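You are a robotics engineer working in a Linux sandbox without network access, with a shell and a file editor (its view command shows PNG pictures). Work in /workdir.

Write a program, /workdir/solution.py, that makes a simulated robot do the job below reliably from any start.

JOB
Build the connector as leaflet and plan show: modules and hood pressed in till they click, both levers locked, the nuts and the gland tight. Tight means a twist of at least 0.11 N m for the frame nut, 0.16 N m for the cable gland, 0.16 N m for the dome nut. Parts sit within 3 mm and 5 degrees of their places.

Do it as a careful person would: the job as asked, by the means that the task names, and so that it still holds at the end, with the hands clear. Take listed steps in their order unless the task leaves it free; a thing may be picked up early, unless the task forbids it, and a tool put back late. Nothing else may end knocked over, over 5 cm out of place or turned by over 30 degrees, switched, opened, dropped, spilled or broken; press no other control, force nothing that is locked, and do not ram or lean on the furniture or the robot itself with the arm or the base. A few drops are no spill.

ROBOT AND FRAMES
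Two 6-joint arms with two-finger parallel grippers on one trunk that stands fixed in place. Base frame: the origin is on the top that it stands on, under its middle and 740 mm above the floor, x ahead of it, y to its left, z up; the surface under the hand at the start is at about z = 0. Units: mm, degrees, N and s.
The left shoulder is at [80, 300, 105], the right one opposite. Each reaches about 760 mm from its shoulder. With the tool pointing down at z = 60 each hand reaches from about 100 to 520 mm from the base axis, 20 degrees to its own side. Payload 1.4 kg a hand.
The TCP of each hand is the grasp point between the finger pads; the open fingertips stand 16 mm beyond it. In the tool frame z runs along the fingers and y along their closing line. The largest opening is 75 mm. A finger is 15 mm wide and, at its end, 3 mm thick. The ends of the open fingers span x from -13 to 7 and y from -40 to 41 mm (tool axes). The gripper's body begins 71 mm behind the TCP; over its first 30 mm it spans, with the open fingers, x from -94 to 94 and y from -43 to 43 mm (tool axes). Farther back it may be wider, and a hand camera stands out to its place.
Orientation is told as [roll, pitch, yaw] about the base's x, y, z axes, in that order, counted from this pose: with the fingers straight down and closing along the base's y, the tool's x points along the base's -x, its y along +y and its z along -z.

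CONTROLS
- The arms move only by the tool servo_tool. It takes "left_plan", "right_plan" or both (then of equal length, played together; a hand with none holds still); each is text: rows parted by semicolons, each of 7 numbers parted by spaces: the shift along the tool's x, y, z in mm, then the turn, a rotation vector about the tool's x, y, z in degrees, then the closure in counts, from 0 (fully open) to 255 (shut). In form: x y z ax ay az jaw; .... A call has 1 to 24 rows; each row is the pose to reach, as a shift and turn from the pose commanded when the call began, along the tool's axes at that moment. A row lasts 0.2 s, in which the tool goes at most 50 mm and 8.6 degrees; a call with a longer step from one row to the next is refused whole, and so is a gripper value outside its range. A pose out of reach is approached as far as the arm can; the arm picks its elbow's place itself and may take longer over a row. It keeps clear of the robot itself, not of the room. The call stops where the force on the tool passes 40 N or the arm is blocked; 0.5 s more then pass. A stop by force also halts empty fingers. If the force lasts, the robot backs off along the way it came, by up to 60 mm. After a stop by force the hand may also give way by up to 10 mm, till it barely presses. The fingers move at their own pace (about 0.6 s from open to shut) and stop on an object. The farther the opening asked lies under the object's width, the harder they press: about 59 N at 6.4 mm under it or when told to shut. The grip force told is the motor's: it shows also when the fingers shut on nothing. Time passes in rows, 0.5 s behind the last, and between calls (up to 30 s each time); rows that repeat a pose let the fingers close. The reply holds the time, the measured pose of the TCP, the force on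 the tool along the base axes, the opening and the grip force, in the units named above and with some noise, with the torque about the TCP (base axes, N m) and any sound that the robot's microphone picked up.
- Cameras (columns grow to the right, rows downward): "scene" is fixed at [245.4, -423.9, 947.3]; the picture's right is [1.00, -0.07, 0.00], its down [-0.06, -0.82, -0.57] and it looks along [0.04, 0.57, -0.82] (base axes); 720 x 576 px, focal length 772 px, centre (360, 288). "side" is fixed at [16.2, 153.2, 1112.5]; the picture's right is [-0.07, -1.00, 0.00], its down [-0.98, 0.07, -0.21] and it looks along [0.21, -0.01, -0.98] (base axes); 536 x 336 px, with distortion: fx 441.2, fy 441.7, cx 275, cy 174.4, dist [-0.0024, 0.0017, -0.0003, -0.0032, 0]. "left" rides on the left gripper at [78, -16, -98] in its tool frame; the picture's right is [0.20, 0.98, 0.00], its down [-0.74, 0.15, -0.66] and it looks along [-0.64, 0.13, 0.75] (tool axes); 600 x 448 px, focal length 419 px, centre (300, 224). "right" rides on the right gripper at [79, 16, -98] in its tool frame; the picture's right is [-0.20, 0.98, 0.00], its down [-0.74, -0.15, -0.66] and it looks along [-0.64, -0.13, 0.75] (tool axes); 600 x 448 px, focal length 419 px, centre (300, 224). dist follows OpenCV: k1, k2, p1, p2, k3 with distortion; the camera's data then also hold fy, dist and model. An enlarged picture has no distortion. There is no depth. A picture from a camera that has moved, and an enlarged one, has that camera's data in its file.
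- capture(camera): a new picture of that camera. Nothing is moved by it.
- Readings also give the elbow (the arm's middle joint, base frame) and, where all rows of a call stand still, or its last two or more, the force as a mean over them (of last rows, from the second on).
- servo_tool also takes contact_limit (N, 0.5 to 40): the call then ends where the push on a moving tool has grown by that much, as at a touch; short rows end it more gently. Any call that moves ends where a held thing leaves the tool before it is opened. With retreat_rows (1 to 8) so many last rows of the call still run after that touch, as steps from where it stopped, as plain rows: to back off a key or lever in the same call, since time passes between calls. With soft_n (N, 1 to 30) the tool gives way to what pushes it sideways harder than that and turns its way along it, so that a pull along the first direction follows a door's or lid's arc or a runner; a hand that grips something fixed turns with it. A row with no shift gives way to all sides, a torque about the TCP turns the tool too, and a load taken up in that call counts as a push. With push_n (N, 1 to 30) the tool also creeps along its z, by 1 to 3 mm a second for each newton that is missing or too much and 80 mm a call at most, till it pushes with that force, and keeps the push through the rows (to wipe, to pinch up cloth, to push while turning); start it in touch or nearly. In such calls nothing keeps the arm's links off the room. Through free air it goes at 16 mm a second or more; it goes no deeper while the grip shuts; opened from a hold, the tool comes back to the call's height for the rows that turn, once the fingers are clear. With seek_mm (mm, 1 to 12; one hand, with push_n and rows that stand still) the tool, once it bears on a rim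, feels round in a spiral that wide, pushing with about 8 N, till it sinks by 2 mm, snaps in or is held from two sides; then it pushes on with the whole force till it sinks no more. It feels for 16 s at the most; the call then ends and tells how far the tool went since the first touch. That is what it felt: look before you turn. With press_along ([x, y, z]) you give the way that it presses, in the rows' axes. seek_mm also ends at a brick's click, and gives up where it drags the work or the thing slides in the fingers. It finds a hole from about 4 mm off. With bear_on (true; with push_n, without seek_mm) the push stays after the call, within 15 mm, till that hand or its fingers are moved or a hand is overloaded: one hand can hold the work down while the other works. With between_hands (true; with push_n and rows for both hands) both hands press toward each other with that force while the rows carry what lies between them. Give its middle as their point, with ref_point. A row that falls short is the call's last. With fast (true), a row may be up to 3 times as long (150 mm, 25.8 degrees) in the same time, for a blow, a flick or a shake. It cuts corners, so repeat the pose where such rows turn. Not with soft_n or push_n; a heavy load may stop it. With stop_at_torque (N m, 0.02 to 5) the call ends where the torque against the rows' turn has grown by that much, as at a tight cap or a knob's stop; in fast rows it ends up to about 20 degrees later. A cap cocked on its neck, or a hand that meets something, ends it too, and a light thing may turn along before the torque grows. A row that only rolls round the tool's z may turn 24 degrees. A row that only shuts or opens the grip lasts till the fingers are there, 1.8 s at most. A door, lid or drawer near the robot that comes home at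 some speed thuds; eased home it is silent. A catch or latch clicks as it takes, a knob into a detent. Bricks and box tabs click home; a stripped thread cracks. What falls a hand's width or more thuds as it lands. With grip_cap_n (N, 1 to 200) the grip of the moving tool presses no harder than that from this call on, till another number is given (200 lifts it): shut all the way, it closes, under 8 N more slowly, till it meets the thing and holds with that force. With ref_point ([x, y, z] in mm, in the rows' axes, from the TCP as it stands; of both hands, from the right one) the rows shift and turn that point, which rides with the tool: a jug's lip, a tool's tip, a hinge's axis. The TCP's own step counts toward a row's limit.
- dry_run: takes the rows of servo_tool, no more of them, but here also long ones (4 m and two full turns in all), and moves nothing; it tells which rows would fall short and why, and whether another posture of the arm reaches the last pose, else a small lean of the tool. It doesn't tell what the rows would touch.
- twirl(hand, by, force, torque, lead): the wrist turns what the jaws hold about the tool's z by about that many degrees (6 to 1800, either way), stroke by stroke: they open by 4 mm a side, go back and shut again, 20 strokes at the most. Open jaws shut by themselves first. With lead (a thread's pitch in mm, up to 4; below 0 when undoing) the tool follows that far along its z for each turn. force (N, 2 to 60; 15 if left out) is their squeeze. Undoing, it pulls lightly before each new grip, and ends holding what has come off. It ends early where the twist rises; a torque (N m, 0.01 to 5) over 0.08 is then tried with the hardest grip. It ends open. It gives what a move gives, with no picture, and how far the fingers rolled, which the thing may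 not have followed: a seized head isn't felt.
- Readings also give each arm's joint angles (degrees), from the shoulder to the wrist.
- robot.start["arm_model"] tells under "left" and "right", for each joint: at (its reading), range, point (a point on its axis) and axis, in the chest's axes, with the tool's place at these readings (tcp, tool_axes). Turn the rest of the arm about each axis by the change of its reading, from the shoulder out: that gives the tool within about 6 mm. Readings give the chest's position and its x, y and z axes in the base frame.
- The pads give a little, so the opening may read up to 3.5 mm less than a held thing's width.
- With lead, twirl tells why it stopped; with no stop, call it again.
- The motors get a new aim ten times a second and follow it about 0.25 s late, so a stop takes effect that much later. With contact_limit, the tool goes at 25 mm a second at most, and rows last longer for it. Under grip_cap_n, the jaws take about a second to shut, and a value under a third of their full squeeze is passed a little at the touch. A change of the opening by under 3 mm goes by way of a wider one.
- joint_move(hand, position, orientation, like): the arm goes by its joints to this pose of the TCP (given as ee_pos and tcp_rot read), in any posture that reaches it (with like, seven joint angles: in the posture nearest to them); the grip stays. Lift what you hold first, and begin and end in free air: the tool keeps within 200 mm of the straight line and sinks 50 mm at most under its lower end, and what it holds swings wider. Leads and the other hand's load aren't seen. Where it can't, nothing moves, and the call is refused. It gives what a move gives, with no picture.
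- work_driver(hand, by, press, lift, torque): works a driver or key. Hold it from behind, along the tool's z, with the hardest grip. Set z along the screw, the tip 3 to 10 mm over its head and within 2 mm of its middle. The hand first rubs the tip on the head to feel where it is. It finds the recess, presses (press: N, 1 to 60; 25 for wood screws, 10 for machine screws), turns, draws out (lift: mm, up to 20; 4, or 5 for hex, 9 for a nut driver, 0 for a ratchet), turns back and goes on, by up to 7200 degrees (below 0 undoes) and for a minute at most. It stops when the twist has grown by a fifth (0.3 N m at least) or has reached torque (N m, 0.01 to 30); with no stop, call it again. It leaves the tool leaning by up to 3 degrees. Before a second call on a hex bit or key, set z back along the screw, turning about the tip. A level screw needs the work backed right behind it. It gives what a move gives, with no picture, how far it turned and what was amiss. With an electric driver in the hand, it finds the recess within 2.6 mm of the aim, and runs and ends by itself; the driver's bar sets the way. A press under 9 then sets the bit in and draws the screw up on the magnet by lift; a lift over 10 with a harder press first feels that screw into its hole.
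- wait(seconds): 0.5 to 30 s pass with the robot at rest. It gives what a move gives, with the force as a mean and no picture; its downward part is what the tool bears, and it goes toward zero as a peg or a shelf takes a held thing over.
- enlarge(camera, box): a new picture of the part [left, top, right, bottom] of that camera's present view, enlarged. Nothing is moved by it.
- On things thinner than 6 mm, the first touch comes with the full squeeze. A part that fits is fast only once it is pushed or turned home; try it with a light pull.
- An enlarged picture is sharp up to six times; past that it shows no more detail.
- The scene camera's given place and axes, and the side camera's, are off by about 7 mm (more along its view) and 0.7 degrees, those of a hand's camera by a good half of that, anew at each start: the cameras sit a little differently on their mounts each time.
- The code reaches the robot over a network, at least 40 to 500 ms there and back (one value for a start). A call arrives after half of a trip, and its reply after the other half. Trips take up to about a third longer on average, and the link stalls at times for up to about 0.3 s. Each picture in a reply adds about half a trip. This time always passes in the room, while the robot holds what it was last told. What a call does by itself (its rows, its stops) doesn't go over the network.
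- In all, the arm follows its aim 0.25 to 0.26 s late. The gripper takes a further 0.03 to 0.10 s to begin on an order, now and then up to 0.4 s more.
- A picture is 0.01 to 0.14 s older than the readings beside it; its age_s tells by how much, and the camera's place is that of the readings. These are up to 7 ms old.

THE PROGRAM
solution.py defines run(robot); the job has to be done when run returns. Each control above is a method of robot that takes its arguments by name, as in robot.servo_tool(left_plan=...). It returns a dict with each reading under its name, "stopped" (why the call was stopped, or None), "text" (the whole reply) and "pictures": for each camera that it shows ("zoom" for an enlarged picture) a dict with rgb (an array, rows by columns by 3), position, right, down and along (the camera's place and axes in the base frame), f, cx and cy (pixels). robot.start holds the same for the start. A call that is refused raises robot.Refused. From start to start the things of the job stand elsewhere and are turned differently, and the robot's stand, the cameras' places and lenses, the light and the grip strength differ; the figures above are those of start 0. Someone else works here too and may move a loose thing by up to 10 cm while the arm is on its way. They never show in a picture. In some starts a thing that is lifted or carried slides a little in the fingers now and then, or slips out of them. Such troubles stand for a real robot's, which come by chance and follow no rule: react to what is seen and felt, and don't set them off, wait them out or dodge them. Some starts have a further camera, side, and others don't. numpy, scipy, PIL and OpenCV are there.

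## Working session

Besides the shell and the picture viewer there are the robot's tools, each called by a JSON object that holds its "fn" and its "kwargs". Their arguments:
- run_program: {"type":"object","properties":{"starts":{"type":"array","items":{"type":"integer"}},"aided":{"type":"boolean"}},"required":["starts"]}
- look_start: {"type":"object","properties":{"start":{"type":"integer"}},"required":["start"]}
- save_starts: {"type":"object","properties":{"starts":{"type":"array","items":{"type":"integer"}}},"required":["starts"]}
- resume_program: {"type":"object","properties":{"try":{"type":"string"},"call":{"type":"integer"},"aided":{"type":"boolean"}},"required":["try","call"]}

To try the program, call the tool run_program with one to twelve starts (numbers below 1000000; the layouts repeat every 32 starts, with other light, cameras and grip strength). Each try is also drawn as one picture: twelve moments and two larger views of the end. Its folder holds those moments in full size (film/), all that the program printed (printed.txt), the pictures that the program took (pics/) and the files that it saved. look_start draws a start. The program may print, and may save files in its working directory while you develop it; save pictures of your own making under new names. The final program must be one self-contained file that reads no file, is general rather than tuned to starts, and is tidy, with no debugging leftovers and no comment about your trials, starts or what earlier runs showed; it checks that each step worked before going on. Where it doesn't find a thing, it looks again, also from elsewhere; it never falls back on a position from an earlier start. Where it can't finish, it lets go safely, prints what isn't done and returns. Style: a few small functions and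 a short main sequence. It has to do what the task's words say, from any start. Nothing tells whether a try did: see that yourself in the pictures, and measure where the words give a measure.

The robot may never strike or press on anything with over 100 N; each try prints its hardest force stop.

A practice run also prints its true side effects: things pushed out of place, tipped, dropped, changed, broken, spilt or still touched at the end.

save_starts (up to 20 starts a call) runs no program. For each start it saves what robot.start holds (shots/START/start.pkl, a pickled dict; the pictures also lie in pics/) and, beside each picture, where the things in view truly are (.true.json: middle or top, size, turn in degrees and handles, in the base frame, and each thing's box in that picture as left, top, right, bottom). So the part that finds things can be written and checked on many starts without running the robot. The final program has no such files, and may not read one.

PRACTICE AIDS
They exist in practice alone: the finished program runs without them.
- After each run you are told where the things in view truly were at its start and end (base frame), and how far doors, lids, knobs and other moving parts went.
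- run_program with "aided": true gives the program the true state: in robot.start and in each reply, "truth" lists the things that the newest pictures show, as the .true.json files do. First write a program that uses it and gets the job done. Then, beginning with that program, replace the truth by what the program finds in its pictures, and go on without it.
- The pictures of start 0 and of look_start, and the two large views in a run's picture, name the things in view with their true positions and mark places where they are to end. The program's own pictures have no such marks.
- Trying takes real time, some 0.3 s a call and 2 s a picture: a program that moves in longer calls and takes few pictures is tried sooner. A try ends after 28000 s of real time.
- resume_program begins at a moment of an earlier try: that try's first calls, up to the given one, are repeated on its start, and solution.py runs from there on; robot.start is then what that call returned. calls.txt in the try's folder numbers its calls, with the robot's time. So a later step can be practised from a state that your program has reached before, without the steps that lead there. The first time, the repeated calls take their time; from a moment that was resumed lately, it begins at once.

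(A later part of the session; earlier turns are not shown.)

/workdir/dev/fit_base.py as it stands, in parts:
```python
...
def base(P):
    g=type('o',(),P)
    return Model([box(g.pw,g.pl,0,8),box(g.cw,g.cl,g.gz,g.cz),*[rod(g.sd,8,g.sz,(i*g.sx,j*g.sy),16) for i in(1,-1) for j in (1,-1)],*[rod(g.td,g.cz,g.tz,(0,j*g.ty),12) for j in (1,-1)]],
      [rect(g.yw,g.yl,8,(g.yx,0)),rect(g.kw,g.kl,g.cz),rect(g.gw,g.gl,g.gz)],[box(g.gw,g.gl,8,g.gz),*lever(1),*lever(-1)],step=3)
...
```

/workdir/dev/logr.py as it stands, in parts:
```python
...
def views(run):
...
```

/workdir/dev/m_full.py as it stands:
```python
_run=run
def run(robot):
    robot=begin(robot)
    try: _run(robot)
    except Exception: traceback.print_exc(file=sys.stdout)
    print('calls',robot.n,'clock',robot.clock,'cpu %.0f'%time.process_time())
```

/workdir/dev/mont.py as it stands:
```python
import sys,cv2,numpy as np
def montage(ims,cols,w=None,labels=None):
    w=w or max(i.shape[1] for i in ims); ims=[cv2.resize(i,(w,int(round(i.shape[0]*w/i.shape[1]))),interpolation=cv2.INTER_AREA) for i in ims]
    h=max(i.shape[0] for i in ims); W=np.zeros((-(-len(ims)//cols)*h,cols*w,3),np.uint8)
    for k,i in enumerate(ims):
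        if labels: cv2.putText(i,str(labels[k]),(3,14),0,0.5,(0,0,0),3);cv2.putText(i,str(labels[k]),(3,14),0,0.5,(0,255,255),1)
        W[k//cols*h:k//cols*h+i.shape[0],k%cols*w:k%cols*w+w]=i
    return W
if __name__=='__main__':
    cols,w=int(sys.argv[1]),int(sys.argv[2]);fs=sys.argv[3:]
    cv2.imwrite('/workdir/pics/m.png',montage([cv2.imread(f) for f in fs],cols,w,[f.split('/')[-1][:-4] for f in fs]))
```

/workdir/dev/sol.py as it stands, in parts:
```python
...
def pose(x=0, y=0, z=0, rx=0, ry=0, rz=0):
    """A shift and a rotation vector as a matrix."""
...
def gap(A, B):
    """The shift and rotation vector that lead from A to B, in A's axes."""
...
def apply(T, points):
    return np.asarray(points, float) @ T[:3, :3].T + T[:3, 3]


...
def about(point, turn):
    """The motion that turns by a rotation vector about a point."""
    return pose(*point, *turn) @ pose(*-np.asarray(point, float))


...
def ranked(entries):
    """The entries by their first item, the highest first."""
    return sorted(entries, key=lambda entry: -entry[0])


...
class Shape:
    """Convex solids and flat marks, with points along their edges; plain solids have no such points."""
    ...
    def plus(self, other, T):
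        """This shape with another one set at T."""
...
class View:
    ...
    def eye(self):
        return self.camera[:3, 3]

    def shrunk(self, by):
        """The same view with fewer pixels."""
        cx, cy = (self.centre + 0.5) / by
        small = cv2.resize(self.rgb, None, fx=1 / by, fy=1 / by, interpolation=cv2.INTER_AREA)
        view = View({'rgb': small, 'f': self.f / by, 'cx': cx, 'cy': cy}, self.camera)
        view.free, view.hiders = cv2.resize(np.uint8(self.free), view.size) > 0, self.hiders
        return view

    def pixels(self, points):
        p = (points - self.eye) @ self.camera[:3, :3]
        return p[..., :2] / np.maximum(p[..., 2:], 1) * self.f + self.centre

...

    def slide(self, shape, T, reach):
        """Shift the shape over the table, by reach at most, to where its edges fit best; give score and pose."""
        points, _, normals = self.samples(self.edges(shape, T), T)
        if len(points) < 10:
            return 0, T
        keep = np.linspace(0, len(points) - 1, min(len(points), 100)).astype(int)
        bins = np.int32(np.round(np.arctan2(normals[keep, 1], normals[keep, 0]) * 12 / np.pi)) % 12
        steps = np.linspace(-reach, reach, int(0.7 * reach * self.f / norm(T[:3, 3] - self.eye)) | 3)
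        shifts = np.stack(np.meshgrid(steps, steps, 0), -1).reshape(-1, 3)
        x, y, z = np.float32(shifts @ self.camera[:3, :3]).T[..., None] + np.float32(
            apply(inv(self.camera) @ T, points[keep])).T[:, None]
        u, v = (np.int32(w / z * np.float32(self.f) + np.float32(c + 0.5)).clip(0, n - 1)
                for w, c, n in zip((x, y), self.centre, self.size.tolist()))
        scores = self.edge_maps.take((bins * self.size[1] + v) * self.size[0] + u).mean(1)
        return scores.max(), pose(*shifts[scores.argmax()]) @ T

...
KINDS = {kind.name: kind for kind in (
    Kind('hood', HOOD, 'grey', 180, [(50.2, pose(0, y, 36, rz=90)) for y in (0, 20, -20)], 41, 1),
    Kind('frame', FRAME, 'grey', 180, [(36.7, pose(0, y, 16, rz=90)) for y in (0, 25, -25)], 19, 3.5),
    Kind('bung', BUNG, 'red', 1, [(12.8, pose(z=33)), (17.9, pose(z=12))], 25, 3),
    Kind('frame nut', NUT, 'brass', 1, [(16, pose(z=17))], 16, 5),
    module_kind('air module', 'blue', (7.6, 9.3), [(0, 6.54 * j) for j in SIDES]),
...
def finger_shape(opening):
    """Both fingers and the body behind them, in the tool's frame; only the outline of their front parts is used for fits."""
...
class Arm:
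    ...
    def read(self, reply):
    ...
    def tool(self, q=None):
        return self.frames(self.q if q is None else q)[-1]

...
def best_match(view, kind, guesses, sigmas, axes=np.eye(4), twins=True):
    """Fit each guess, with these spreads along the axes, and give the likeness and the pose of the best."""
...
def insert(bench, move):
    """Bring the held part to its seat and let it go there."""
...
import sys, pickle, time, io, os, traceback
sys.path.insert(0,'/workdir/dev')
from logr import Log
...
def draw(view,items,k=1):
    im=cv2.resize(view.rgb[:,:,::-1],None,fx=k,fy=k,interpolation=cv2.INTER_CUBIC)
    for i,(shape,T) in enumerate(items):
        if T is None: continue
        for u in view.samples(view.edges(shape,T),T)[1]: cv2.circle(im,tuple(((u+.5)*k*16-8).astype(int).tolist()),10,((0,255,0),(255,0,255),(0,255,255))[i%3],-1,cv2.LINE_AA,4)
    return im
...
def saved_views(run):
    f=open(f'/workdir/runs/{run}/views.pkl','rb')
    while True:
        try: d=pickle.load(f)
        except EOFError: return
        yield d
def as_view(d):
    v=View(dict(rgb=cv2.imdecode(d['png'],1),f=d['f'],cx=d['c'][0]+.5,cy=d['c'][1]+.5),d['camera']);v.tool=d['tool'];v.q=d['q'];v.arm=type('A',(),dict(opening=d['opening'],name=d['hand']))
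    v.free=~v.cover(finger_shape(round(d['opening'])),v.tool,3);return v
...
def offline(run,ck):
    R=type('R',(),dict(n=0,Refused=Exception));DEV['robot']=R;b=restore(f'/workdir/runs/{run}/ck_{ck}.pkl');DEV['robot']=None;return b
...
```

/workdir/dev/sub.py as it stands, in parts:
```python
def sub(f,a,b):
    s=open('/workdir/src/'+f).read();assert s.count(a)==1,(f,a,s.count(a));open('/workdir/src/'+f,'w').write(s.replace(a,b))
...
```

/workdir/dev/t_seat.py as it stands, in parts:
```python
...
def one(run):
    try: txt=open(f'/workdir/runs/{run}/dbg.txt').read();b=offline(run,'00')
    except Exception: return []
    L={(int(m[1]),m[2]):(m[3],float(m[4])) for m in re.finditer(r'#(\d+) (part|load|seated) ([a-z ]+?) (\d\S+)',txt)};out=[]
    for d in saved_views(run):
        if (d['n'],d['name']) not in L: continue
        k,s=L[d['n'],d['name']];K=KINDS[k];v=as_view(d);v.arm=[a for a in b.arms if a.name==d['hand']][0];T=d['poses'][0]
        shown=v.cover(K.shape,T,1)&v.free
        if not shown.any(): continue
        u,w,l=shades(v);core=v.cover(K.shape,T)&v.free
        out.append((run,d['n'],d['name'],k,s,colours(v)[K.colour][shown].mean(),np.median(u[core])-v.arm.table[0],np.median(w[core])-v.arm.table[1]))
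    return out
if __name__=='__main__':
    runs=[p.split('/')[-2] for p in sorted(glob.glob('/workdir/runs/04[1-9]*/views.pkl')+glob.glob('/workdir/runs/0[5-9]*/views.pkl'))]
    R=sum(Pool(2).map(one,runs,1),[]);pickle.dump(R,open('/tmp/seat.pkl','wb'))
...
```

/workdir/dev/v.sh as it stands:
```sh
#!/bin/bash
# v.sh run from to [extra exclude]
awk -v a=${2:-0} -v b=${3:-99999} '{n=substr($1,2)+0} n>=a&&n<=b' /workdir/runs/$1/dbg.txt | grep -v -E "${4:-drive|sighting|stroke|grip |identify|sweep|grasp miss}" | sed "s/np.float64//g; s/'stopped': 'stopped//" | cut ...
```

```bash
cd /workdir; python3 - <<'E'
import sys;sys.path.insert(0,'dev')
from sub import *
sub('b_view.py','''    def slide(self, shape, T, reach):
        """Shift the shape over the table, by reach at most, to where its edges fit best; give score and pose."""''','''    def slide(self, shape, T, reach, plane=np.eye(4)):
        """Shift the shape along the plane's x and y, by reach at most, till its edges fit best; give score and pose."""''')
sub('b_view.py','''np.stack(np.meshgrid(steps, steps, 0), -1).reshape(-1, 3)
''','''np.stack(np.meshgrid(steps, steps), -1).reshape(-1, 2) @ plane[:3, :2].T
''')
E
python3 build.py dev/m_full.py; cat > dev/t_fit.py <<'E'
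"""part/load views: old result against a candidate algorithm, also from disturbed guesses"""
import sys,re,glob;sys.path.insert(0,'/workdir/dev')
from sol import *
from multiprocessing import Pool
cv2.setNumThreads(1)
def cases(run,which):
    try: txt=open(f'/workdir/runs/{run}/dbg.txt').read();b=offline(run,'00')
    except Exception: return
    L={(int(m[1]),m[2]):(m[3],float(m[4]),np.array(m[5].split(),float)) for m in re.finditer(r'#(\d+) (part|load|seated) ([a-z ]+?) (\d\S+) \[(.*?)\]',txt)}
    for d in saved_views(run):
        if d['name']!=which or (d['n'],d['name']) not in L: continue
        k,s,g=L[d['n'],d['name']];K=KINDS[k];v=as_view(d);v.arm=[a for a in b.arms if a.name==d['hand']][0];T=d['poses'][0]
        v.arm.opening=d['opening']
        v.hiders=Shape().plus(finger_shape(round(d['opening']+1)),v.tool) if which=='load' else Shape().plus(b.base.shape,b.base.pose)
        yield d['n'],K,v,T@inv(pose(*g)),T,s,b
def old_part(v,K,P): return best_match(v,K,[P,v.slide(K.shape,P,9)[1]],(5,5,2,1.5,1.5,6))
def old_load(v,K,P):
    held=inv(v.tool)@P
    for slides,tilts in (((0,-2,3,6,9),(0,-6,6)),(range(-3,19,4),range(-32,33,8))):
        guesses=[pose(z=-slide)@v.tool@about((0,0,8),(0,tilt,0))@held for slide,tilt in [(0,0),*product(slides,tilts)]]
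        score,T=best_match(v,K,guesses,(2,.5,1.5,1,3,1),v.tool)
        if score>.45: break
    return score,T
def err(K,A,B):
    c=np.array([(0,0,0),(0,0,2*K.middle[2])]) if K.period!=180 else K.corners
    return norm(apply(A,c)-apply(B,c),axis=1).max()
RUNS=[p.split('/')[-2] for p in sorted(glob.glob('/workdir/runs/04[2-9]*/views.pkl')+glob.glob('/workdir/runs/0[5-9]*/views.pkl'))]
def bench_run(args):
    run,which,algs,step=args;out=[];rng=np.random.default_rng(0)
    for i,(n,K,v,P,T,s,b) in enumerate(cases(run,which)):
        if i%step and s>.62 or s<.1: continue
        if which=='part': D=pose(*rng.normal(0,(5,5,3.5)))@P@about(K.middle,rng.normal(0,(1,1,2)))
        else: D=v.tool@pose(rng.normal(0,3),0,rng.normal(0,3))@about((0,0,8),(0,rng.normal(0,5),0))@inv(v.tool)@P
        R=[]
        for a in algs:
            t=time.process_time();R.append((a(v,K,P),a(v,K,D),(time.process_time()-t)/2))
        best=max([r[j] for r in R for j in(0,1)],key=lambda r:r[0])
        out.append((run,n,K.name,best[0],[[(r[j][0],err(K,r[j][1],best[1])) for j in(0,1)] for r in R],[r[2] for r in R]))
    return out
def report(which,algs,step=3,runs=RUNS,quiet=False):
    R=sum(Pool(2).map(bench_run,[(r,which,algs,step) for r in runs],1),[]);A=np.array([r[4] for r in R]);print(len(R))
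    for k,a in enumerate(algs):
        print(a.__name__,'cpu %.2f'%np.mean([r[5][k] for r in R]),*[('plain','disturbed')[j]+' >1.5: %d >3: %d >6: %d median %.2f'%(*[(A[:,k,j,1]>x).sum() for x in(1.5,3,6)],np.median(A[:,k,j,1])) for j in(0,1)])
    for r in R:
        if not quiet and (np.array(r[4])[-1,:,1].max()>3 or r[4][0][0][1]>3): print(*r[:3],'%.2f'%r[3],np.array(r[4]).ravel())
E
cat > /tmp/b1.py <<'E'
import sys;sys.path.insert(0,'/workdir/dev')
from t_fit import *
def new1(v,K,P):
    small=v.shrunk(2)
    g=[small.slide(K.shape,pose(z=z)@P,15)[1] for z in (0,-5,5)]
    return best_match(v,K,[P]+g,(5,5,3,1.5,1.5,6))
def new2(v,K,P):
    small=v.shrunk(2)
    g=ranked(small.slide(K.shape,pose(z=z)@P@about(K.middle,P[2,:3]*a),16) for z in (0,-4,4,-8,8) for a in (0,-5,5))
    s,T=best_match(v,K,[P]+[T for _,T in g[:5]],(5,5,3,1.5,1.5,6),twins=False)
    return best_match(v,K,[T],(5,5,3,1.5,1.5,6))
report('part',[old_part,new1,new2],2)
E
time python3 /tmp/b1.py
```

```text
1938 lines
end power module 0.72 1.00 0.95
end power module 0.72 1.00 0.32
end power module 0.72 1.00 0.95
end air module 0.83 1.00 0.94
end air module 0.83 1.00 0.19
end power module 0.72 1.00 0.95
end air module 0.83 1.00 0.94
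end power module 0.72 1.00 0.95
end air module 0.83 1.00 0.94
end air module 0.83 1.00 0.94
end power module 0.72 1.00 0.95
end signal module 0.99 1.00 0.94
end air module 0.83 1.00 0.94
end signal module 0.99 1.00 0.94
end signal module 0.74 1.00 0.98
end signal module 0.99 1.00 0.94
end signal module 0.74 1.00 0.98
end signal module 0.99 1.00 0.94
end signal module 0.74 1.00 0.98
end signal module 0.74 1.00 0.98
end signal module 0.99 1.00 0.94
end signal module 0.74 1.00 0.98
end signal module 0.99 1.00 0.94
end air module 0.85 1.00 0.94
end signal module 0.74 1.00 0.98
end air module 0.85 1.00 0.94
end air module 0.85 1.00 0.94
end air module 0.73 1.00 0.92
end air module 0.85 1.00 0.94
end air module 0.73 1.00 0.93
end air module 0.73 1.00 0.93
end air module 0.85 1.00 0.94
end air module 0.73 1.00 0.93
end air module 0.85 1.00 0.94
end air module 0.73 1.00 0.93
end power module -0.40 1.00 0.28
end power module -0.40 1.00 0.28
end air module 0.73 1.00 0.93
end power module -0.40 1.00 0.28
end power module -0.40 1.00 0.28
end power module -0.40 1.00 0.28
end power module -0.40 1.00 0.28
end power module 0.83 1.00 0.96
end power module 0.83 1.00 0.95
end power module 0.83 1.00 0.95
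end power module 0.83 1.00 0.95
end power module 0.83 1.00 0.95
end power module 0.83 1.00 0.95
end power module 0.81 1.00 0.93
end power module 0.85 1.00 0.21
end power module 0.81 1.00 0.95
end power module 0.81 1.00 0.94
end power module 0.81 1.00 0.94
end power module 0.81 1.00 0.94
end signal module 0.75 1.00 0.96
end signal module 0.75 1.00 0.96
end signal module 0.75 1.00 0.96
end signal module 0.75 1.00 0.96
end signal module 0.75 1.00 0.96
end signal module 0.74 1.00 0.96
end air module 0.74 1.00 0.93
end air module 0.74 1.00 0.73
end air module 0.74 1.00 0.93
end air module 0.74 1.00 0.93
end air module 0.74 1.00 0.93
end air module 0.74 1.00 0.93
end power module 0.89 1.00 0.94
end power module 0.89 1.00 0.94
end power module 0.89 1.00 0.94
end power module 0.89 1.00 0.94
end power module 0.89 1.00 0.94
end power module 0.89 1.00 0.94
end signal module 0.80 1.00 0.98
end signal module 0.82 1.00 0.98
end signal module 0.80 1.00 0.98
end signal module 0.80 1.00 0.98
end air module 0.89 1.00 0.96
end signal module 0.80 1.00 0.98
end air module 0.88 1.00 0.66
end air module 0.89 1.00 0.96
end air module 0.89 1.00 0.96
end signal module 0.80 1.00 0.98
end air module 0.82 1.00 0.94
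end air module 0.89 1.00 0.96
end air module 0.82 1.00 0.94
end air module 0.82 1.00 0.94
end air module 0.89 1.00 0.96
end air module 0.82 1.00 0.94
end signal module 0.89 1.00 0.99
end signal module 0.89 1.00 0.99
end air module 0.82 1.00 0.93
end signal module 0.89 1.00 0.99
end air module 0.82 1.00 0.93
end signal module 0.89 1.00 0.99
end power module 0.96 1.00 0.96
end power module 0.96 1.00 0.95
end signal module 0.89 1.00 0.99
end power module 0.96 1.00 0.96
end power module 0.96 1.00 0.94
end signal module 0.89 1.00 0.99
end power module 0.96 1.00 0.96
end air module -0.10 1.00 0.23
end air module -0.09 1.00 0.23
end power module 0.96 1.00 0.96
end air module -0.10 1.00 0.22
end air module -0.10 1.00 0.23
end air module -0.10 1.00 0.23
end air module -0.10 1.00 0.23
end air module 0.88 1.00 0.22
end air module 0.88 1.00 0.22
end air module 0.89 1.00 0.22
end air module 0.89 1.00 0.22
end air module 0.89 1.00 0.22
end air module 0.89 1.00 0.22
end air module 0.88 1.00 0.27
end air module 0.90 1.00 0.24
end air module 0.88 1.00 0.27
end air module 0.89 1.00 0.28
end air module 0.87 1.00 0.27
end air module 0.87 1.00 0.27
end air module -0.16 1.00 0.21
end air module -0.18 1.00 0.18
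end air module -0.19 1.00 0.34
end air module -0.21 1.00 0.29
end air module -0.20 1.00 0.31
end air module -0.21 1.00 0.29
end air module 0.88 1.00 0.25
end air module 0.88 1.00 0.25
end air module 0.88 1.00 0.24
end air module 0.88 1.00 0.24
end air module 0.88 1.00 0.25
end air module 0.88 1.00 0.24
end air module 0.87 1.00 0.24
end air module 0.87 1.00 0.24
end air module 0.87 1.00 0.24
end air module 0.87 1.00 0.24
end power module 0.81 1.00 0.97
end power module 0.80 1.00 0.68
end air module 0.87 1.00 0.24
end power module 0.81 1.00 0.97
end power module 0.81 1.00 0.96
end air module 0.87 1.00 0.24
end power module 0.81 1.00 0.96
end power module 0.81 1.00 0.96
end air module 0.95 1.00 0.96
end air module 0.95 1.00 0.96
end air module 0.95 1.00 0.96
end air module 0.95 1.00 0.96
end air module 0.95 1.00 0.96
end air module 0.95 1.00 0.96
end signal module 0.22 1.00 0.54
end signal module 0.23 1.00 0.38
end signal module 0.21 1.00 0.38
end signal module 0.23 1.00 0.53
end signal module 0.21 1.00 0.34
end signal module 0.24 1.00 0.44
end signal module 0.60 1.00 0.98
end signal module 0.60 1.00 0.98
end signal module 0.60 1.00 0.98
end signal module 0.60 1.00 0.98
end signal module 0.60 1.00 0.98
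end signal module 0.60 1.00 0.98
end signal module 0.94 1.00 0.98
end signal module 0.97 1.00 0.60
end signal module 0.94 1.00 0.98
end signal module 0.94 1.00 0.98
end signal module 0.94 1.00 0.98
end signal module 0.94 1.00 0.98
end signal module 0.94 1.00 0.98
end signal module 0.94 1.00 0.88
end signal module 0.94 1.00 0.98
end signal module 0.94 1.00 0.88
end signal module 0.94 1.00 0.98
end signal module 0.94 1.00 0.98
end signal module 0.94 1.00 0.98
end signal module 0.94 1.00 0.98
end signal module 0.94 1.00 0.98
end signal module 0.94 1.00 0.98
end signal module 0.94 1.00 0.98
end signal module 0.94 1.00 0.98
end air module 0.89 1.00 0.96
end air module 0.89 1.00 0.66
end air module 0.89 1.00 0.96
end air module 0.89 1.00 0.95
end air module 0.89 1.00 0.96
end air module 0.89 1.00 0.96
end signal module 0.89 1.00 0.98
end signal module 0.89 1.00 0.98
end signal module 0.89 1.00 0.98
end signal module 0.89 1.00 0.98
end signal module 0.89 1.00 0.98
end signal module 0.89 1.00 0.98
end air module -0.09 1.00 0.26
end air module -0.07 1.00 0.22
end air module -0.08 1.00 0.28
end air module -0.08 1.00 0.30
end air module -0.08 1.00 0.30
end air module -0.08 1.00 0.30
end air module 0.81 1.00 0.91
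end air module 0.99 1.00 0.83
end air module 0.81 1.00 0.90
end air module 0.99 1.00 0.85
end air module 0.99 1.00 0.83
end air module 0.81 1.00 0.95
end air module 0.99 1.00 0.81
end air module 0.81 1.00 0.95
end air module 0.99 1.00 0.81
end air module 0.81 1.00 0.95
end air module 0.99 1.00 0.81
end air module 0.81 1.00 0.95
end signal module 0.22 1.00 0.35
end signal module 0.23 1.00 0.32
end signal module 0.23 1.00 0.37
end signal module 0.23 1.00 0.32
end signal module 0.23 1.00 0.32
end signal module 0.22 1.00 0.12
end signal module 0.17 1.00 0.30
end signal module 0.18 1.00 0.31
end signal module 0.18 1.00 0.30
end signal module 0.17 1.00 0.27
end signal module 0.17 1.00 0.36
end signal module 0.16 1.00 0.32
end signal module 0.60 1.00 0.98
end signal module 0.59 1.00 0.97
end signal module 0.60 1.00 0.98
end signal module 0.60 1.00 0.98
end signal module 0.60 1.00 0.98
end signal module 0.60 1.00 0.98
end signal module 0.60 1.00 0.98
end signal module 0.58 1.00 0.96
end signal module 0.60 1.00 0.97
end signal module 0.57 1.00 0.95
end signal module 0.60 1.00 0.98
end signal module 0.57 1.00 0.96
end signal module 0.94 1.00 0.64
end signal module 0.95 1.00 0.75
end signal module 0.96 1.00 0.98
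end signal module 0.96 1.00 0.98
end signal module 0.96 1.00 0.98
end signal module 0.96 1.00 0.98
end signal module 0.88 1.00 0.99
end signal module 0.91 1.00 0.69
end signal module 0.88 1.00 0.98
end power module 0.88 1.00 0.96
end signal module 0.88 1.00 0.99
end power module 0.90 1.00 0.29
end power module 0.88 1.00 0.96
end signal module 0.88 1.00 0.98
end power module 0.88 1.00 0.96
end power module 0.88 1.00 0.96
end signal module 0.88 1.00 0.98
end air module 0.80 1.00 0.23
end power module 0.88 1.00 0.96
end air module 0.80 1.00 0.26
end air module 0.80 1.00 0.95
end signal module 0.62 1.00 0.98
end air module 0.80 1.00 0.94
end signal module 0.61 1.00 0.98
end signal module 0.61 1.00 0.98
end air module 0.81 1.00 0.94
end signal module 0.61 1.00 0.98
end air module 0.81 1.00 0.94
end signal module 0.61 1.00 0.98
end air module 0.61 1.00 0.23
end air module 0.61 1.00 0.76
end air module 0.61 1.00 0.92
end signal module 0.61 1.00 0.98
end air module 0.61 1.00 0.92
end signal module 0.61 1.00 0.98
end signal module 0.61 1.00 0.98
end air module 0.61 1.00 0.92
end signal module 0.61 1.00 0.98
end air module 0.61 1.00 0.92
end signal module 0.61 1.00 0.98
end air module 0.35 1.00 0.24
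end air module 0.31 1.00 0.83
end signal module 0.61 1.00 0.98
end air module 0.31 1.00 0.83
end air module 0.31 1.00 0.83
end signal module 0.61 1.00 0.98
end air module 0.74 1.00 0.94
end air module 0.31 1.00 0.83
end air module 0.74 1.00 0.94
end air module 0.74 1.00 0.93
end air module 0.31 1.00 0.83
end air module 0.74 1.00 0.93
end air module 0.80 1.00 0.76
end air module 0.80 1.00 0.79
end air module 0.74 1.00 0.93
end air module 0.81 1.00 0.95
end air module 0.81 1.00 0.95
end air module 0.74 1.00 0.93
end air module 0.81 1.00 0.94
end power module 0.95 1.00 0.95
end power module 0.95 1.00 0.96
end power module 0.95 1.00 0.96
end air module 0.81 1.00 0.94
end power module 0.95 1.00 0.96
end power module 0.95 1.00 0.96
end power module 0.95 1.00 0.96
end air module 0.90 1.00 0.94
end air module 0.90 1.00 0.92
end air module 0.90 1.00 0.94
end air module 0.90 1.00 0.92
end air module 0.90 1.00 0.93
end air module 0.90 1.00 0.93
end signal module 0.89 0.91 0.73
end signal module 0.89 0.91 0.73
end signal module 0.89 0.91 0.73
end signal module 0.89 0.91 0.73
end signal module 0.89 0.91 0.73
end signal module 0.89 0.93 0.73
end signal module 0.82 1.00 0.98
end signal module 0.82 1.00 0.97
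end signal module 0.82 1.00 0.98
end signal module 0.81 1.00 0.98
end signal module 0.82 1.00 0.98
end signal module 0.82 1.00 0.98
end air module 0.95 1.00 0.93
end air module 0.95 1.00 0.89
end air module 0.95 1.00 0.93
end air module 0.95 1.00 0.89
end air module 0.95 1.00 0.93
end air module 0.95 1.00 0.93
96
old_part cpu 0.09 plain >1.5: 21 >3: 12 >6: 6 median 0.31 disturbed >1.5: 39 >3: 31 >6: 24 median 0.98
new1 cpu 0.10 plain >1.5: 7 >3: 2 >6: 1 median 0.14 disturbed >1.5: 7 >3: 2 >6: 2 median 0.24
new2 cpu 0.18 plain >1.5: 4 >3: 0 >6: 0 median 0.02 disturbed >1.5: 3 >3: 1 >6: 1 median 0.01
043_start40 561 frame nut 0.72 [ 0.53  5.65  0.31 10.05  0.68  0.13  0.66  0.46  0.72  0.32  0.72  0.  ]
043_start44 644 air module 1.22 [0.54 4.07 0.48 5.81 1.15 0.35 1.16 0.51 1.22 0.   1.22 0.31]
043_start47 156 frame nut 0.63 [0.59 3.21 0.44 6.14 0.62 2.74 0.58 1.05 0.6  2.1  0.63 0.  ]
043_start47 588 signal module 0.85 [0.49 3.3  0.44 1.4  0.48 4.48 0.85 0.   0.58 2.41 0.53 1.19]
043_start63 284 frame nut 0.65 [0.5  3.21 0.16 8.35 0.56 1.98 0.51 2.59 0.64 0.14 0.65 0.  ]
045_start79 145 frame nut 0.70 [0.62 3.14 0.42 7.06 0.65 2.15 0.64 0.74 0.7  0.   0.66 0.59]
045_start79 537 signal module 0.40 [ 0.37  1.93  0.38  9.35  0.34  0.97  0.38  9.22  0.4   0.    0.38 11.05]
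045_start79 579 signal module 0.41 [ 0.39 12.22  0.28 11.51  0.38 11.97  0.39 12.69  0.41  0.    0.39  0.6 ]
045_start79 705 signal module 1.09 [ 0.27  7.12  0.57 12.33  1.04  0.06  1.04  0.04  1.09  0.    1.09  0.  ]
045_start79 814 air module 1.07 [ 0.31 51.49  0.32 50.99  1.01  0.29  1.01  0.03  1.07  0.    1.07  0.  ]
045_start79 820 air module 1.04 [ 0.4  55.59  0.64  9.33  0.99  0.24  0.99  0.18  1.04  0.01  1.04  0.  ]
045_start79 826 air module 1.08 [0.28 6.89 1.02 0.11 1.02 0.12 1.02 0.1  1.08 0.   1.08 0.  ]
045_start79 832 air module 1.08 [ 0.54 10.15  0.55  9.17  1.03  0.18  1.03  0.14  1.08  0.    1.08  0.  ]
real	0m43.462s
user	1m12.797s
sys	0m6.994s
```

```bash
cd /workdir; sed -i "s|^cv2.setNumThreads(1)|cv2.setNumThreads(1);DEV['out']=open('/dev/null','w')|" dev/t_fit.py; cat > /tmp/b2.py <<'E'
import sys;sys.path.insert(0,'/workdir/dev')
from t_fit import *
def mk(tilts,reach,sig,top,again,ys=(0,),name=''):
    def f(v,K,P):
        small=v.shrunk(2);held=inv(v.tool)@P;plane=v.tool@pose(rx=90)
        g=ranked(small.slide(K.shape,v.tool@pose(y=y,z=3)@about((0,0,8),(0,t,0))@held,reach,plane) for t in tilts for y in ys)
        s,T=best_match(v,K,[P]+[T for _,T in g[:top]],sig,v.tool,twins=not again)
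        return best_match(v,K,[T],sig,v.tool) if again else (s,T)
    f.__name__=name;return f
report('load',[old_load,mk(range(-32,33,8),12,(2,.5,1.5,1,3,1),4,False,name='a'),mk(range(-32,33,4),12,(2,.5,1.5,1,3,1),6,True,name='b'),
  mk(range(-32,33,4),12,(3,.7,3,1,4,1),6,True,name='c')],2)
E
time python3 /tmp/b2.py
```

```text
Traceback (most recent call last):
  File "/tmp/b2.py", line 10, in <module>
    report('load',[old_load,mk(range(-32,33,8),12,(2,.5,1.5,1,3,1),4,False,name='a'),mk(range(-32,33,4),12,(2,.5,1.5,1,3,1),6,True,name='b'),
    ~~~~~~^^^^^^^^^^^^^^^^^^^^^^^^^^^^^^^^^^^^^^^^^^^^^^^^^^^^^^^^^^^^^^^^^^^^^^^^^^^^^^^^^^^^^^^^^^^^^^^^^^^^^^^^^^^^^^^^^^^^^^^^^^^^^^^^^^^
  File "/workdir/dev/t_fit.py", line 41, in report
    R=sum(Pool(2).map(bench_run,[(r,which,algs,step) for r in runs],1),[]);A=np.array([r[4] for r in R]);print(len(R))
          ~~~~~~~~~~~^^^^^^^^^^^^^^^^^^^^^^^^^^^^^^^^^^^^^^^^^^^^^^^^^
AttributeError: Can't get local object 'mk.<locals>.f'

real	0m0.624s
user	0m0.750s
sys	0m0.071s
```

```bash
cd /workdir; python3 - <<'E'
s=open('dev/t_fit.py').read()
s=s.replace("run,which,algs,step=args;","run,which,step=args;algs=ALGS;").replace("    R=sum(Pool(2).map(bench_run,[(r,which,algs,step) for r in runs],1),[])","    global ALGS;ALGS=algs\n    R=sum(Pool(2).map(bench_run,[(r,which,step) for r in runs],1),[])")
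open('dev/t_fit.py','w').write(s)
E
time python3 /tmp/b2.py
```

```text
243
old_load cpu 0.46 plain >1.5: 31 >3: 15 >6: 11 median 0.27 disturbed >1.5: 142 >3: 109 >6: 73 median 2.10
a cpu 0.15 plain >1.5: 29 >3: 14 >6: 8 median 0.27 disturbed >1.5: 74 >3: 33 >6: 14 median 0.63
b cpu 0.22 plain >1.5: 19 >3: 9 >6: 4 median 0.15 disturbed >1.5: 37 >3: 18 >6: 12 median 0.24
c cpu 0.22 plain >1.5: 19 >3: 8 >6: 3 median 0.09 disturbed >1.5: 24 >3: 15 >6: 10 median 0.10
042_start0 597 signal module 0.76 [0.76 0.   0.71 1.2  0.76 0.   0.68 0.61 0.76 0.29 0.48 8.47 0.76 0.39 0.5  7.64]
042_start0 601 signal module 0.94 [0.79 2.27 0.94 0.   0.79 2.27 0.72 9.34 0.79 2.43 0.76 9.15 0.8  2.68 0.75 6.29]
042_start0 694 air module 0.80 [0.7  9.59 0.68 9.91 0.74 1.69 0.75 1.55 0.8  0.   0.8  0.16 0.8  1.6  0.79 1.99]
042_start12 140 frame 0.56 [ 0.52  0.1   0.35 21.97  0.39 14.24  0.48 16.76  0.4   7.34  0.55  0.45  0.47  5.94  0.56  0.  ]
042_start12 143 frame 0.52 [ 0.38 24.65  0.43  5.96  0.41 14.25  0.34 35.54  0.45  4.66  0.52  0.    0.45  4.7   0.52  0.02]
042_start29 142 frame 0.61 [ 0.4  10.86  0.46 17.38  0.51  7.48  0.58  0.26  0.61  0.21  0.61  0.15  0.61  0.05  0.61  0.  ]
042_start29 157 frame 0.42 [ 0.37 62.59  0.37 59.84  0.33 15.14  0.36 41.93  0.41  0.14  0.37 43.73  0.42  0.    0.41  0.47]
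042_start29 159 frame 0.58 [ 0.38 63.62  0.37 55.32  0.41 13.35  0.52  0.16  0.57  0.38  0.58  0.06  0.58  0.05  0.58  0.  ]
042_start29 310 frame nut 0.53 [0.5  0.34 0.47 4.2  0.49 0.27 0.47 1.85 0.51 1.17 0.45 1.78 0.53 0.   0.53 9.05]
042_start29 314 frame nut 0.57 [0.56 7.43 0.45 9.62 0.56 7.43 0.51 1.7  0.56 7.54 0.57 0.23 0.56 7.87 0.57 0.  ]
043_start35 892 hood 0.37 [0.31 3.51 0.23 7.96 0.31 3.51 0.35 0.35 0.31 3.51 0.37 0.   0.31 3.49 0.31 3.51]
043_start37 622 signal module 0.74 [ 0.74  0.    0.7   1.09  0.74  0.    0.57  2.71  0.74  0.15  0.54  7.36  0.6   2.91  0.52 11.57]
043_start37 718 air module 0.87 [0.81 0.87 0.76 2.1  0.81 0.87 0.79 4.29 0.86 0.97 0.87 0.   0.85 2.26 0.86 4.64]
043_start40 1375 air module 0.88 [0.72 3.63 0.7  8.6  0.8  0.37 0.66 4.   0.87 0.14 0.85 1.98 0.88 0.   0.87 1.1 ]
043_start40 1423 signal module 0.72 [ 0.71 13.17  0.64 14.65  0.71 13.17  0.69  0.61  0.71 12.95  0.4   1.62  0.71 12.5   0.72  0.  ]
043_start40 1613 power module 0.79 [ 0.77  1.34  0.7   2.02  0.77  1.34  0.75  0.27  0.78  0.77  0.77 10.14  0.79  0.    0.73  8.84]
043_start43 132 frame 0.68 [ 0.56 17.15  0.57 17.14  0.65  0.06  0.65  0.13  0.68  0.    0.68  0.    0.68  0.02  0.68  0.02]
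043_start43 550 signal module 0.63 [ 0.58 17.68  0.49 20.98  0.58  1.31  0.54 17.37  0.63  0.    0.62 17.39  0.62  0.3   0.62 17.46]
043_start43 593 signal module 0.65 [0.65 3.3  0.62 4.16 0.65 3.3  0.61 0.32 0.65 3.33 0.65 0.29 0.65 3.36 0.65 0.  ]
043_start44 935 bung 0.90 [ 0.89  0.02  0.66  2.43  0.89  0.02  0.37 28.47  0.9   0.    0.35 28.52  0.9   0.    0.36 28.63]
043_start47 512 air module 0.92 [0.92 0.   0.88 1.68 0.92 0.   0.84 0.43 0.91 0.1  0.68 9.38 0.9  0.15 0.69 8.59]
043_start63 300 frame nut 0.53 [0.52 1.03 0.29 6.51 0.52 1.03 0.33 4.82 0.52 0.77 0.36 4.72 0.53 0.   0.36 4.75]
045_start79 571 signal module 0.45 [ 0.36 22.39  0.32 20.27  0.35 34.95  0.37 35.15  0.45  2.79  0.41 36.1   0.45  0.    0.4  35.21]
045_start79 615 signal module 0.55 [ 0.51  0.37  0.47  0.52  0.51  0.37  0.45  2.91  0.54  0.12  0.42  9.92  0.55  0.    0.44 13.65]
045_start79 843 air module 1.00 [ 0.6  11.77  0.4  12.45  0.71  5.7   0.94  0.63  1.    0.15  0.99  0.2   1.    0.    1.    0.02]
045_start84 558 signal module 0.53 [ 0.53  0.    0.35  4.78  0.53  0.09  0.36  2.8   0.38 15.81  0.38 16.22  0.39 16.11  0.42  4.94]
045_start84 889 gland 0.69 [0.69 0.13 0.55 4.69 0.69 0.13 0.49 5.99 0.69 0.03 0.53 3.34 0.69 0.   0.53 4.74]
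045_start95 550 signal module 0.61 [0.59 3.19 0.49 1.87 0.59 3.19 0.56 1.44 0.59 3.16 0.59 1.08 0.59 1.93 0.61 0.  ]
045_start95 631 air module 0.84 [0.83 2.84 0.84 0.13 0.83 2.84 0.84 0.13 0.84 3.13 0.84 0.   0.84 3.24 0.78 1.47]
real	4m25.632s
user	8m32.591s
sys	0m3.192s
```

```bash
cd /workdir; cat > /tmp/b3.py <<'E'
import sys;sys.path.insert(0,'/workdir/dev')
from t_fit import *
from mont import montage
exec(open('/tmp/b2.py').read().split('report(')[0].split('import *')[1])
f=mk(range(-32,33,4),12,(3,.7,3,1,4,1),6,True)
ims=[];lab=[]
for run,N in (('043_start43',550),('043_start40',1423),('042_start29',314),('045_start79',571),('045_start84',558),('042_start0',694),('042_start12',143),('042_start29',157),('042_start0',601)):
    for n,K,v,P,T,s,b in cases(run,'load'):
        if n==N:
            s2,T2=f(v,K,P);u=v.pixels(apply(T,K.middle));r=1.3*K.radius*v.f/norm(apply(T,K.middle)-v.eye)
            im=draw(v,[(K.shape,T),(K.shape,T2)],2)
            ims.append(cv2.getRectSubPix(im,(int(4*r),int(4*r)),tuple((2*u).tolist())));lab.append('%s %d %.2f %.2f'%(run[1:],n,s,s2));print(lab[-1],gap(v.tool,P),gap(P,T),gap(P,T2))
cv2.imwrite('/workdir/pics/m.png',montage(ims,3,440,lab))
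E
python3 /tmp/b3.py
```

```text
43_start43 550 0.59 0.62 [  3.73   0.    33.12 179.45  -0.   -14.02] [-1.23 -0.2   1.61 -0.06  1.83  0.24] [  1.91  -0.3    0.66  -0.01 -29.46   0.11]
43_start40 1423 0.71 0.71 [   8.4    -0.05   31.47   -0.27 -162.4     0.03] [ 0.14 -0.04 -0.16  0.02  0.11 -0.09] [ 0.47 -0.07 -0.54  0.1   0.42 -0.11]
42_start29 314 0.51 0.56 [ -4.47   0.19  21.38 -81.76 141.58 -13.18] [-0.02 -0.04  0.33  0.08  0.17 -0.01] [-0.13 -0.21  0.87 -0.02  0.16 -0.  ]
45_start79 571 0.36 0.45 [  12.22   -0.     30.62 -112.13 -112.13   27.1 ] [ 0.04 13.7  -5.   31.8  -0.05 -0.05] [ 0.21 -6.9  -9.46 15.5   0.73 -0.01]
45_start84 558 0.53 0.39 [  12.14   -0.     32.4  -112.31 -112.31   26.83] [ 0.04 -0.16  1.28 -0.19  0.09 -0.09] [ 0.31  3.75 -2.72 23.56  0.69  0.01]
42_start0 694 0.55 0.80 [ 11.6    0.    30.93 175.07   0.   -41.82] [-1.21 -0.31 -0.43  0.05 -1.58 -0.12] [  6.68   0.27   2.63  -0.25 -23.76  -0.08]
42_start12 143 0.35 0.45 [   3.3    -0.21   28.54  123.   -123.85   -7.75] [ -0.05   1.41 -11.9    3.89  -0.08  -0.24] [ -0.58 -16.64   3.81 -10.55   0.12   0.25]
42_start29 157 0.38 0.42 [  31.02   -0.27   38.38  122.85 -122.9    -9.97] [ 0.18 -0.96  0.44  1.48  0.07  0.14] [ 0.31  9.07  4.71 14.79 -0.35  0.27]
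42_start0 601 0.56 0.80 [  12.59   -0.1    35.52 -174.12   -0.06   43.86] [-0.35  0.2  -0.12  0.24 -0.34  0.03] [0.12 0.16 0.47 0.51 1.09 0.15]
```

View /workdir/pics/m.png

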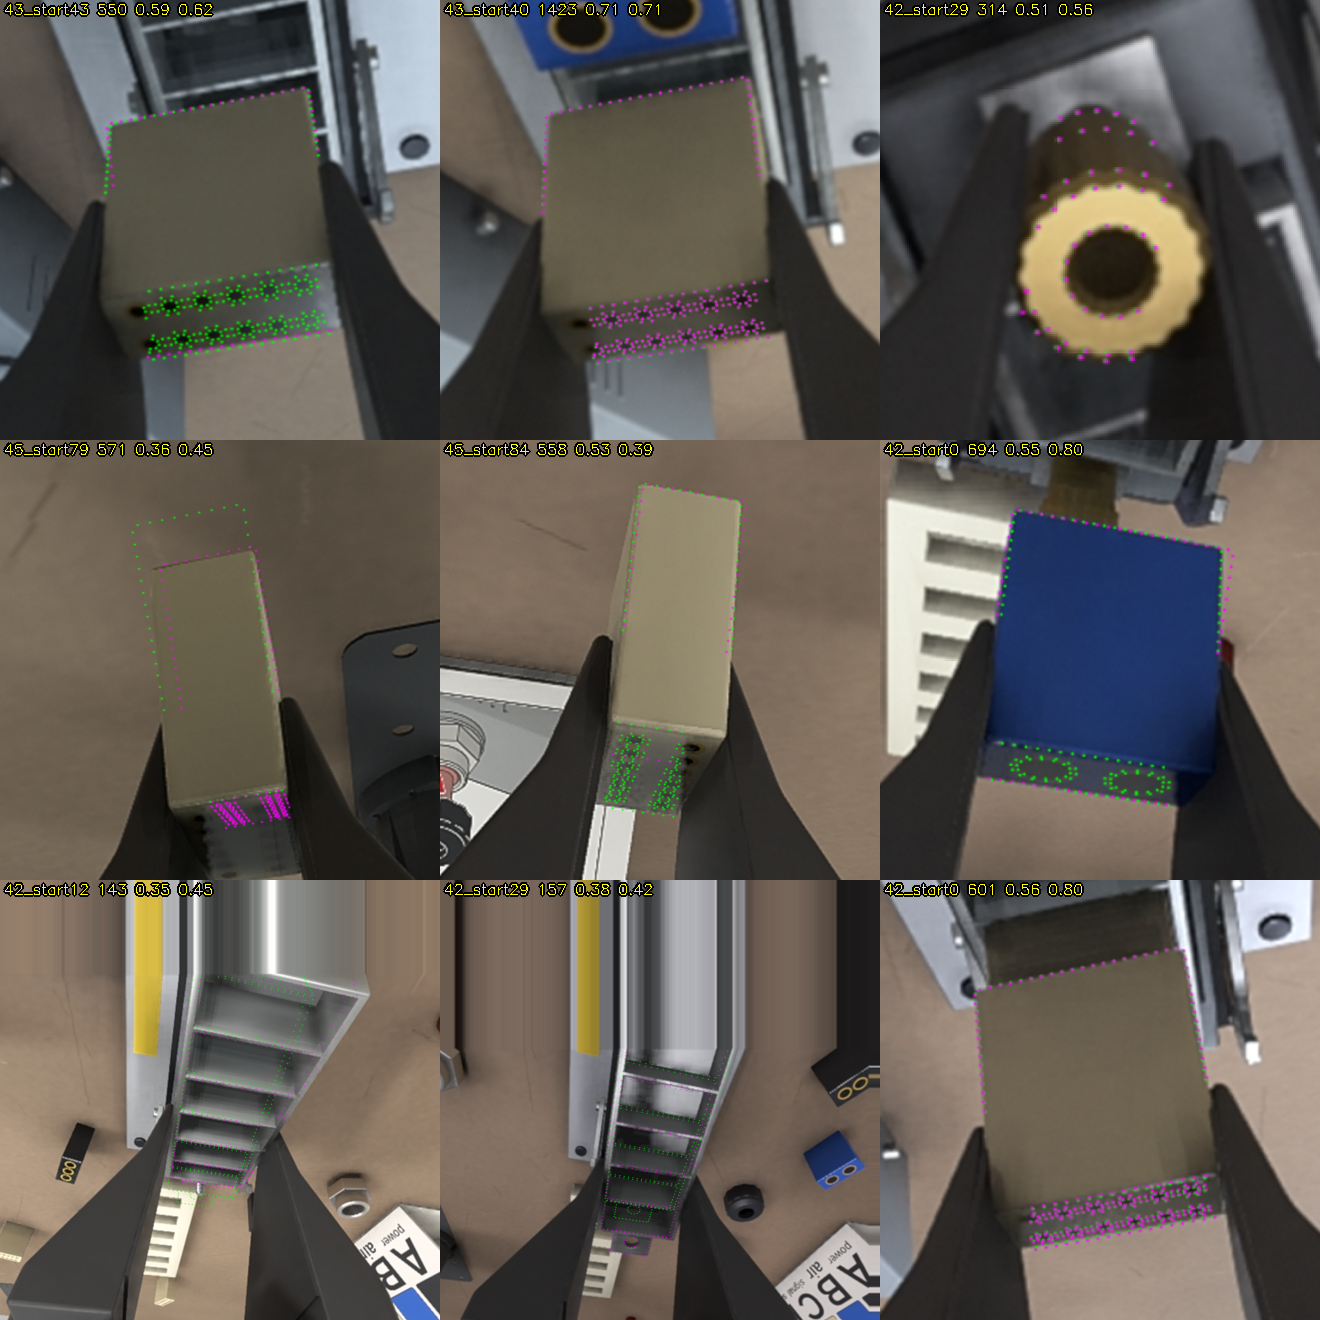

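```bash
cd /workdir; dev/v.sh 043_start43 115 150 "drive|sweep|identify|work" | head -20; echo; dev/v.sh 042_start12 128 150 "drive|sweep|identify|work|lower" | head; echo;  dev/v.sh 042_start29 130 175 "drive|sweep|identify|work|lower" | head -20
```

```text
#117 part frame 0.76 [-0.11 -16.9 -0.36 -0.29 -0.10 0.23]
#117 move frame True frame right (36.7, 46.7) 27.36 27.00 [284.3 -118.9 59.5]
#120 part frame 0.82 [1.13 -2.90 1.53 -0.09 0.10 -0.31]
#128 grasp miss [0.17 0.68 -0.35 -0.00 -0.16 -0.11] [0.60 0.10 0.70]
#129 gripped 36.70 36.70 [-0.04 0.15 -0.24 0.05 -0.16 0.15] [-0.70 -2.50 1.10]
#132 load frame 0.57 [-0.06 19.1 0.16 -0.61 0.35 0.12] 36.70
#136 load frame 0.67 [-0.07 -16.7 -0.50 0.87 -0.14 -0.08] 36.70
#142 lower 13.17 13.30 [-0.63 -0.13 13.3 -0.08 0.31 0.08] [-0.50 -1.10 -0.90]
#143 lower 7.33 8.50 [-0.81 0.68 8.50 0.12 0.40 0.13] [-0.70 -0.30 1.20]
#144 lower 1.50 1.88 [-1.04 0.64 1.88 0.41 -0.13 0.13] [2.00 0.80 2.40]
#147 seated frame 0.81 [0.17 -0.07 0.05 0.31 0.37 0.08]
#147 CHECKPOINT 01 clock 296.80 cpu 102.62
#147 move frame nut True frame nut right (16, 26) 9.08 9.00 [285.8 -55.3 75.0]
#150 part frame nut 0.69 [0.65 1.21 2.81 -0.28 0.06 -0.06]

#138 seek 10.60 [-0.79 -0.30 10.6 0.10 1.52 1.01] [0.10 -0.40 -1.50]
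#140 load frame 0.29 [-0.00 -2.53 -2.35 -5.53 0.58 0.39] 36.50
#143 load frame 0.35 [-0.05 1.41 -11.9 3.89 -0.08 -0.24] 36.50

#130 part frame 0.74 0.85 [3.56 -0.71 0.35 -0.04 0.05 -0.05]
#134 grasp miss [0.04 0.29 -0.22 0.11 -0.18 -0.14] [0.30 -0.10 1.20]
#135 gripped 36.80 36.70 [0.69 -0.56 -0.13 0.04 -0.17 0.06] [0.50 -1.10 0.20]
#138 load frame 0.40 [0.09 -1.09 -11.9 0.04 -0.46 -0.29] 36.80
#142 load frame 0.46 [0.16 -0.36 -2.87 0.29 0.03 0.28] 36.80
#151 seek 6.51 [1.34 14.8 6.51 1.09 0.29 -0.10] [-0.20 0.30 -1.10]
#155 seek 7.05 [1.81 15.5 7.05 1.20 1.48 0.21] [-1.10 2.30 -1.50]
#157 load frame 0.38 [0.18 -0.96 0.44 1.48 0.07 0.14] 36.40
#159 load frame 0.41 [-0.01 -0.24 0.26 -0.23 -0.05 -0.03] 36.40
#170 seated frame 0.59 [-0.69 0.18 0.42 0.11 -0.89 -0.30]
#170 CHECKPOINT 01 clock 305.50 cpu 41.40
#170 move frame nut True frame nut left (16, 26) 9.02 9.00 [285.1 55.3 75.0]
#173 part frame nut 0.60 0.76 [-0.04 2.32 1.22 -0.17 0.16 0.65]
```

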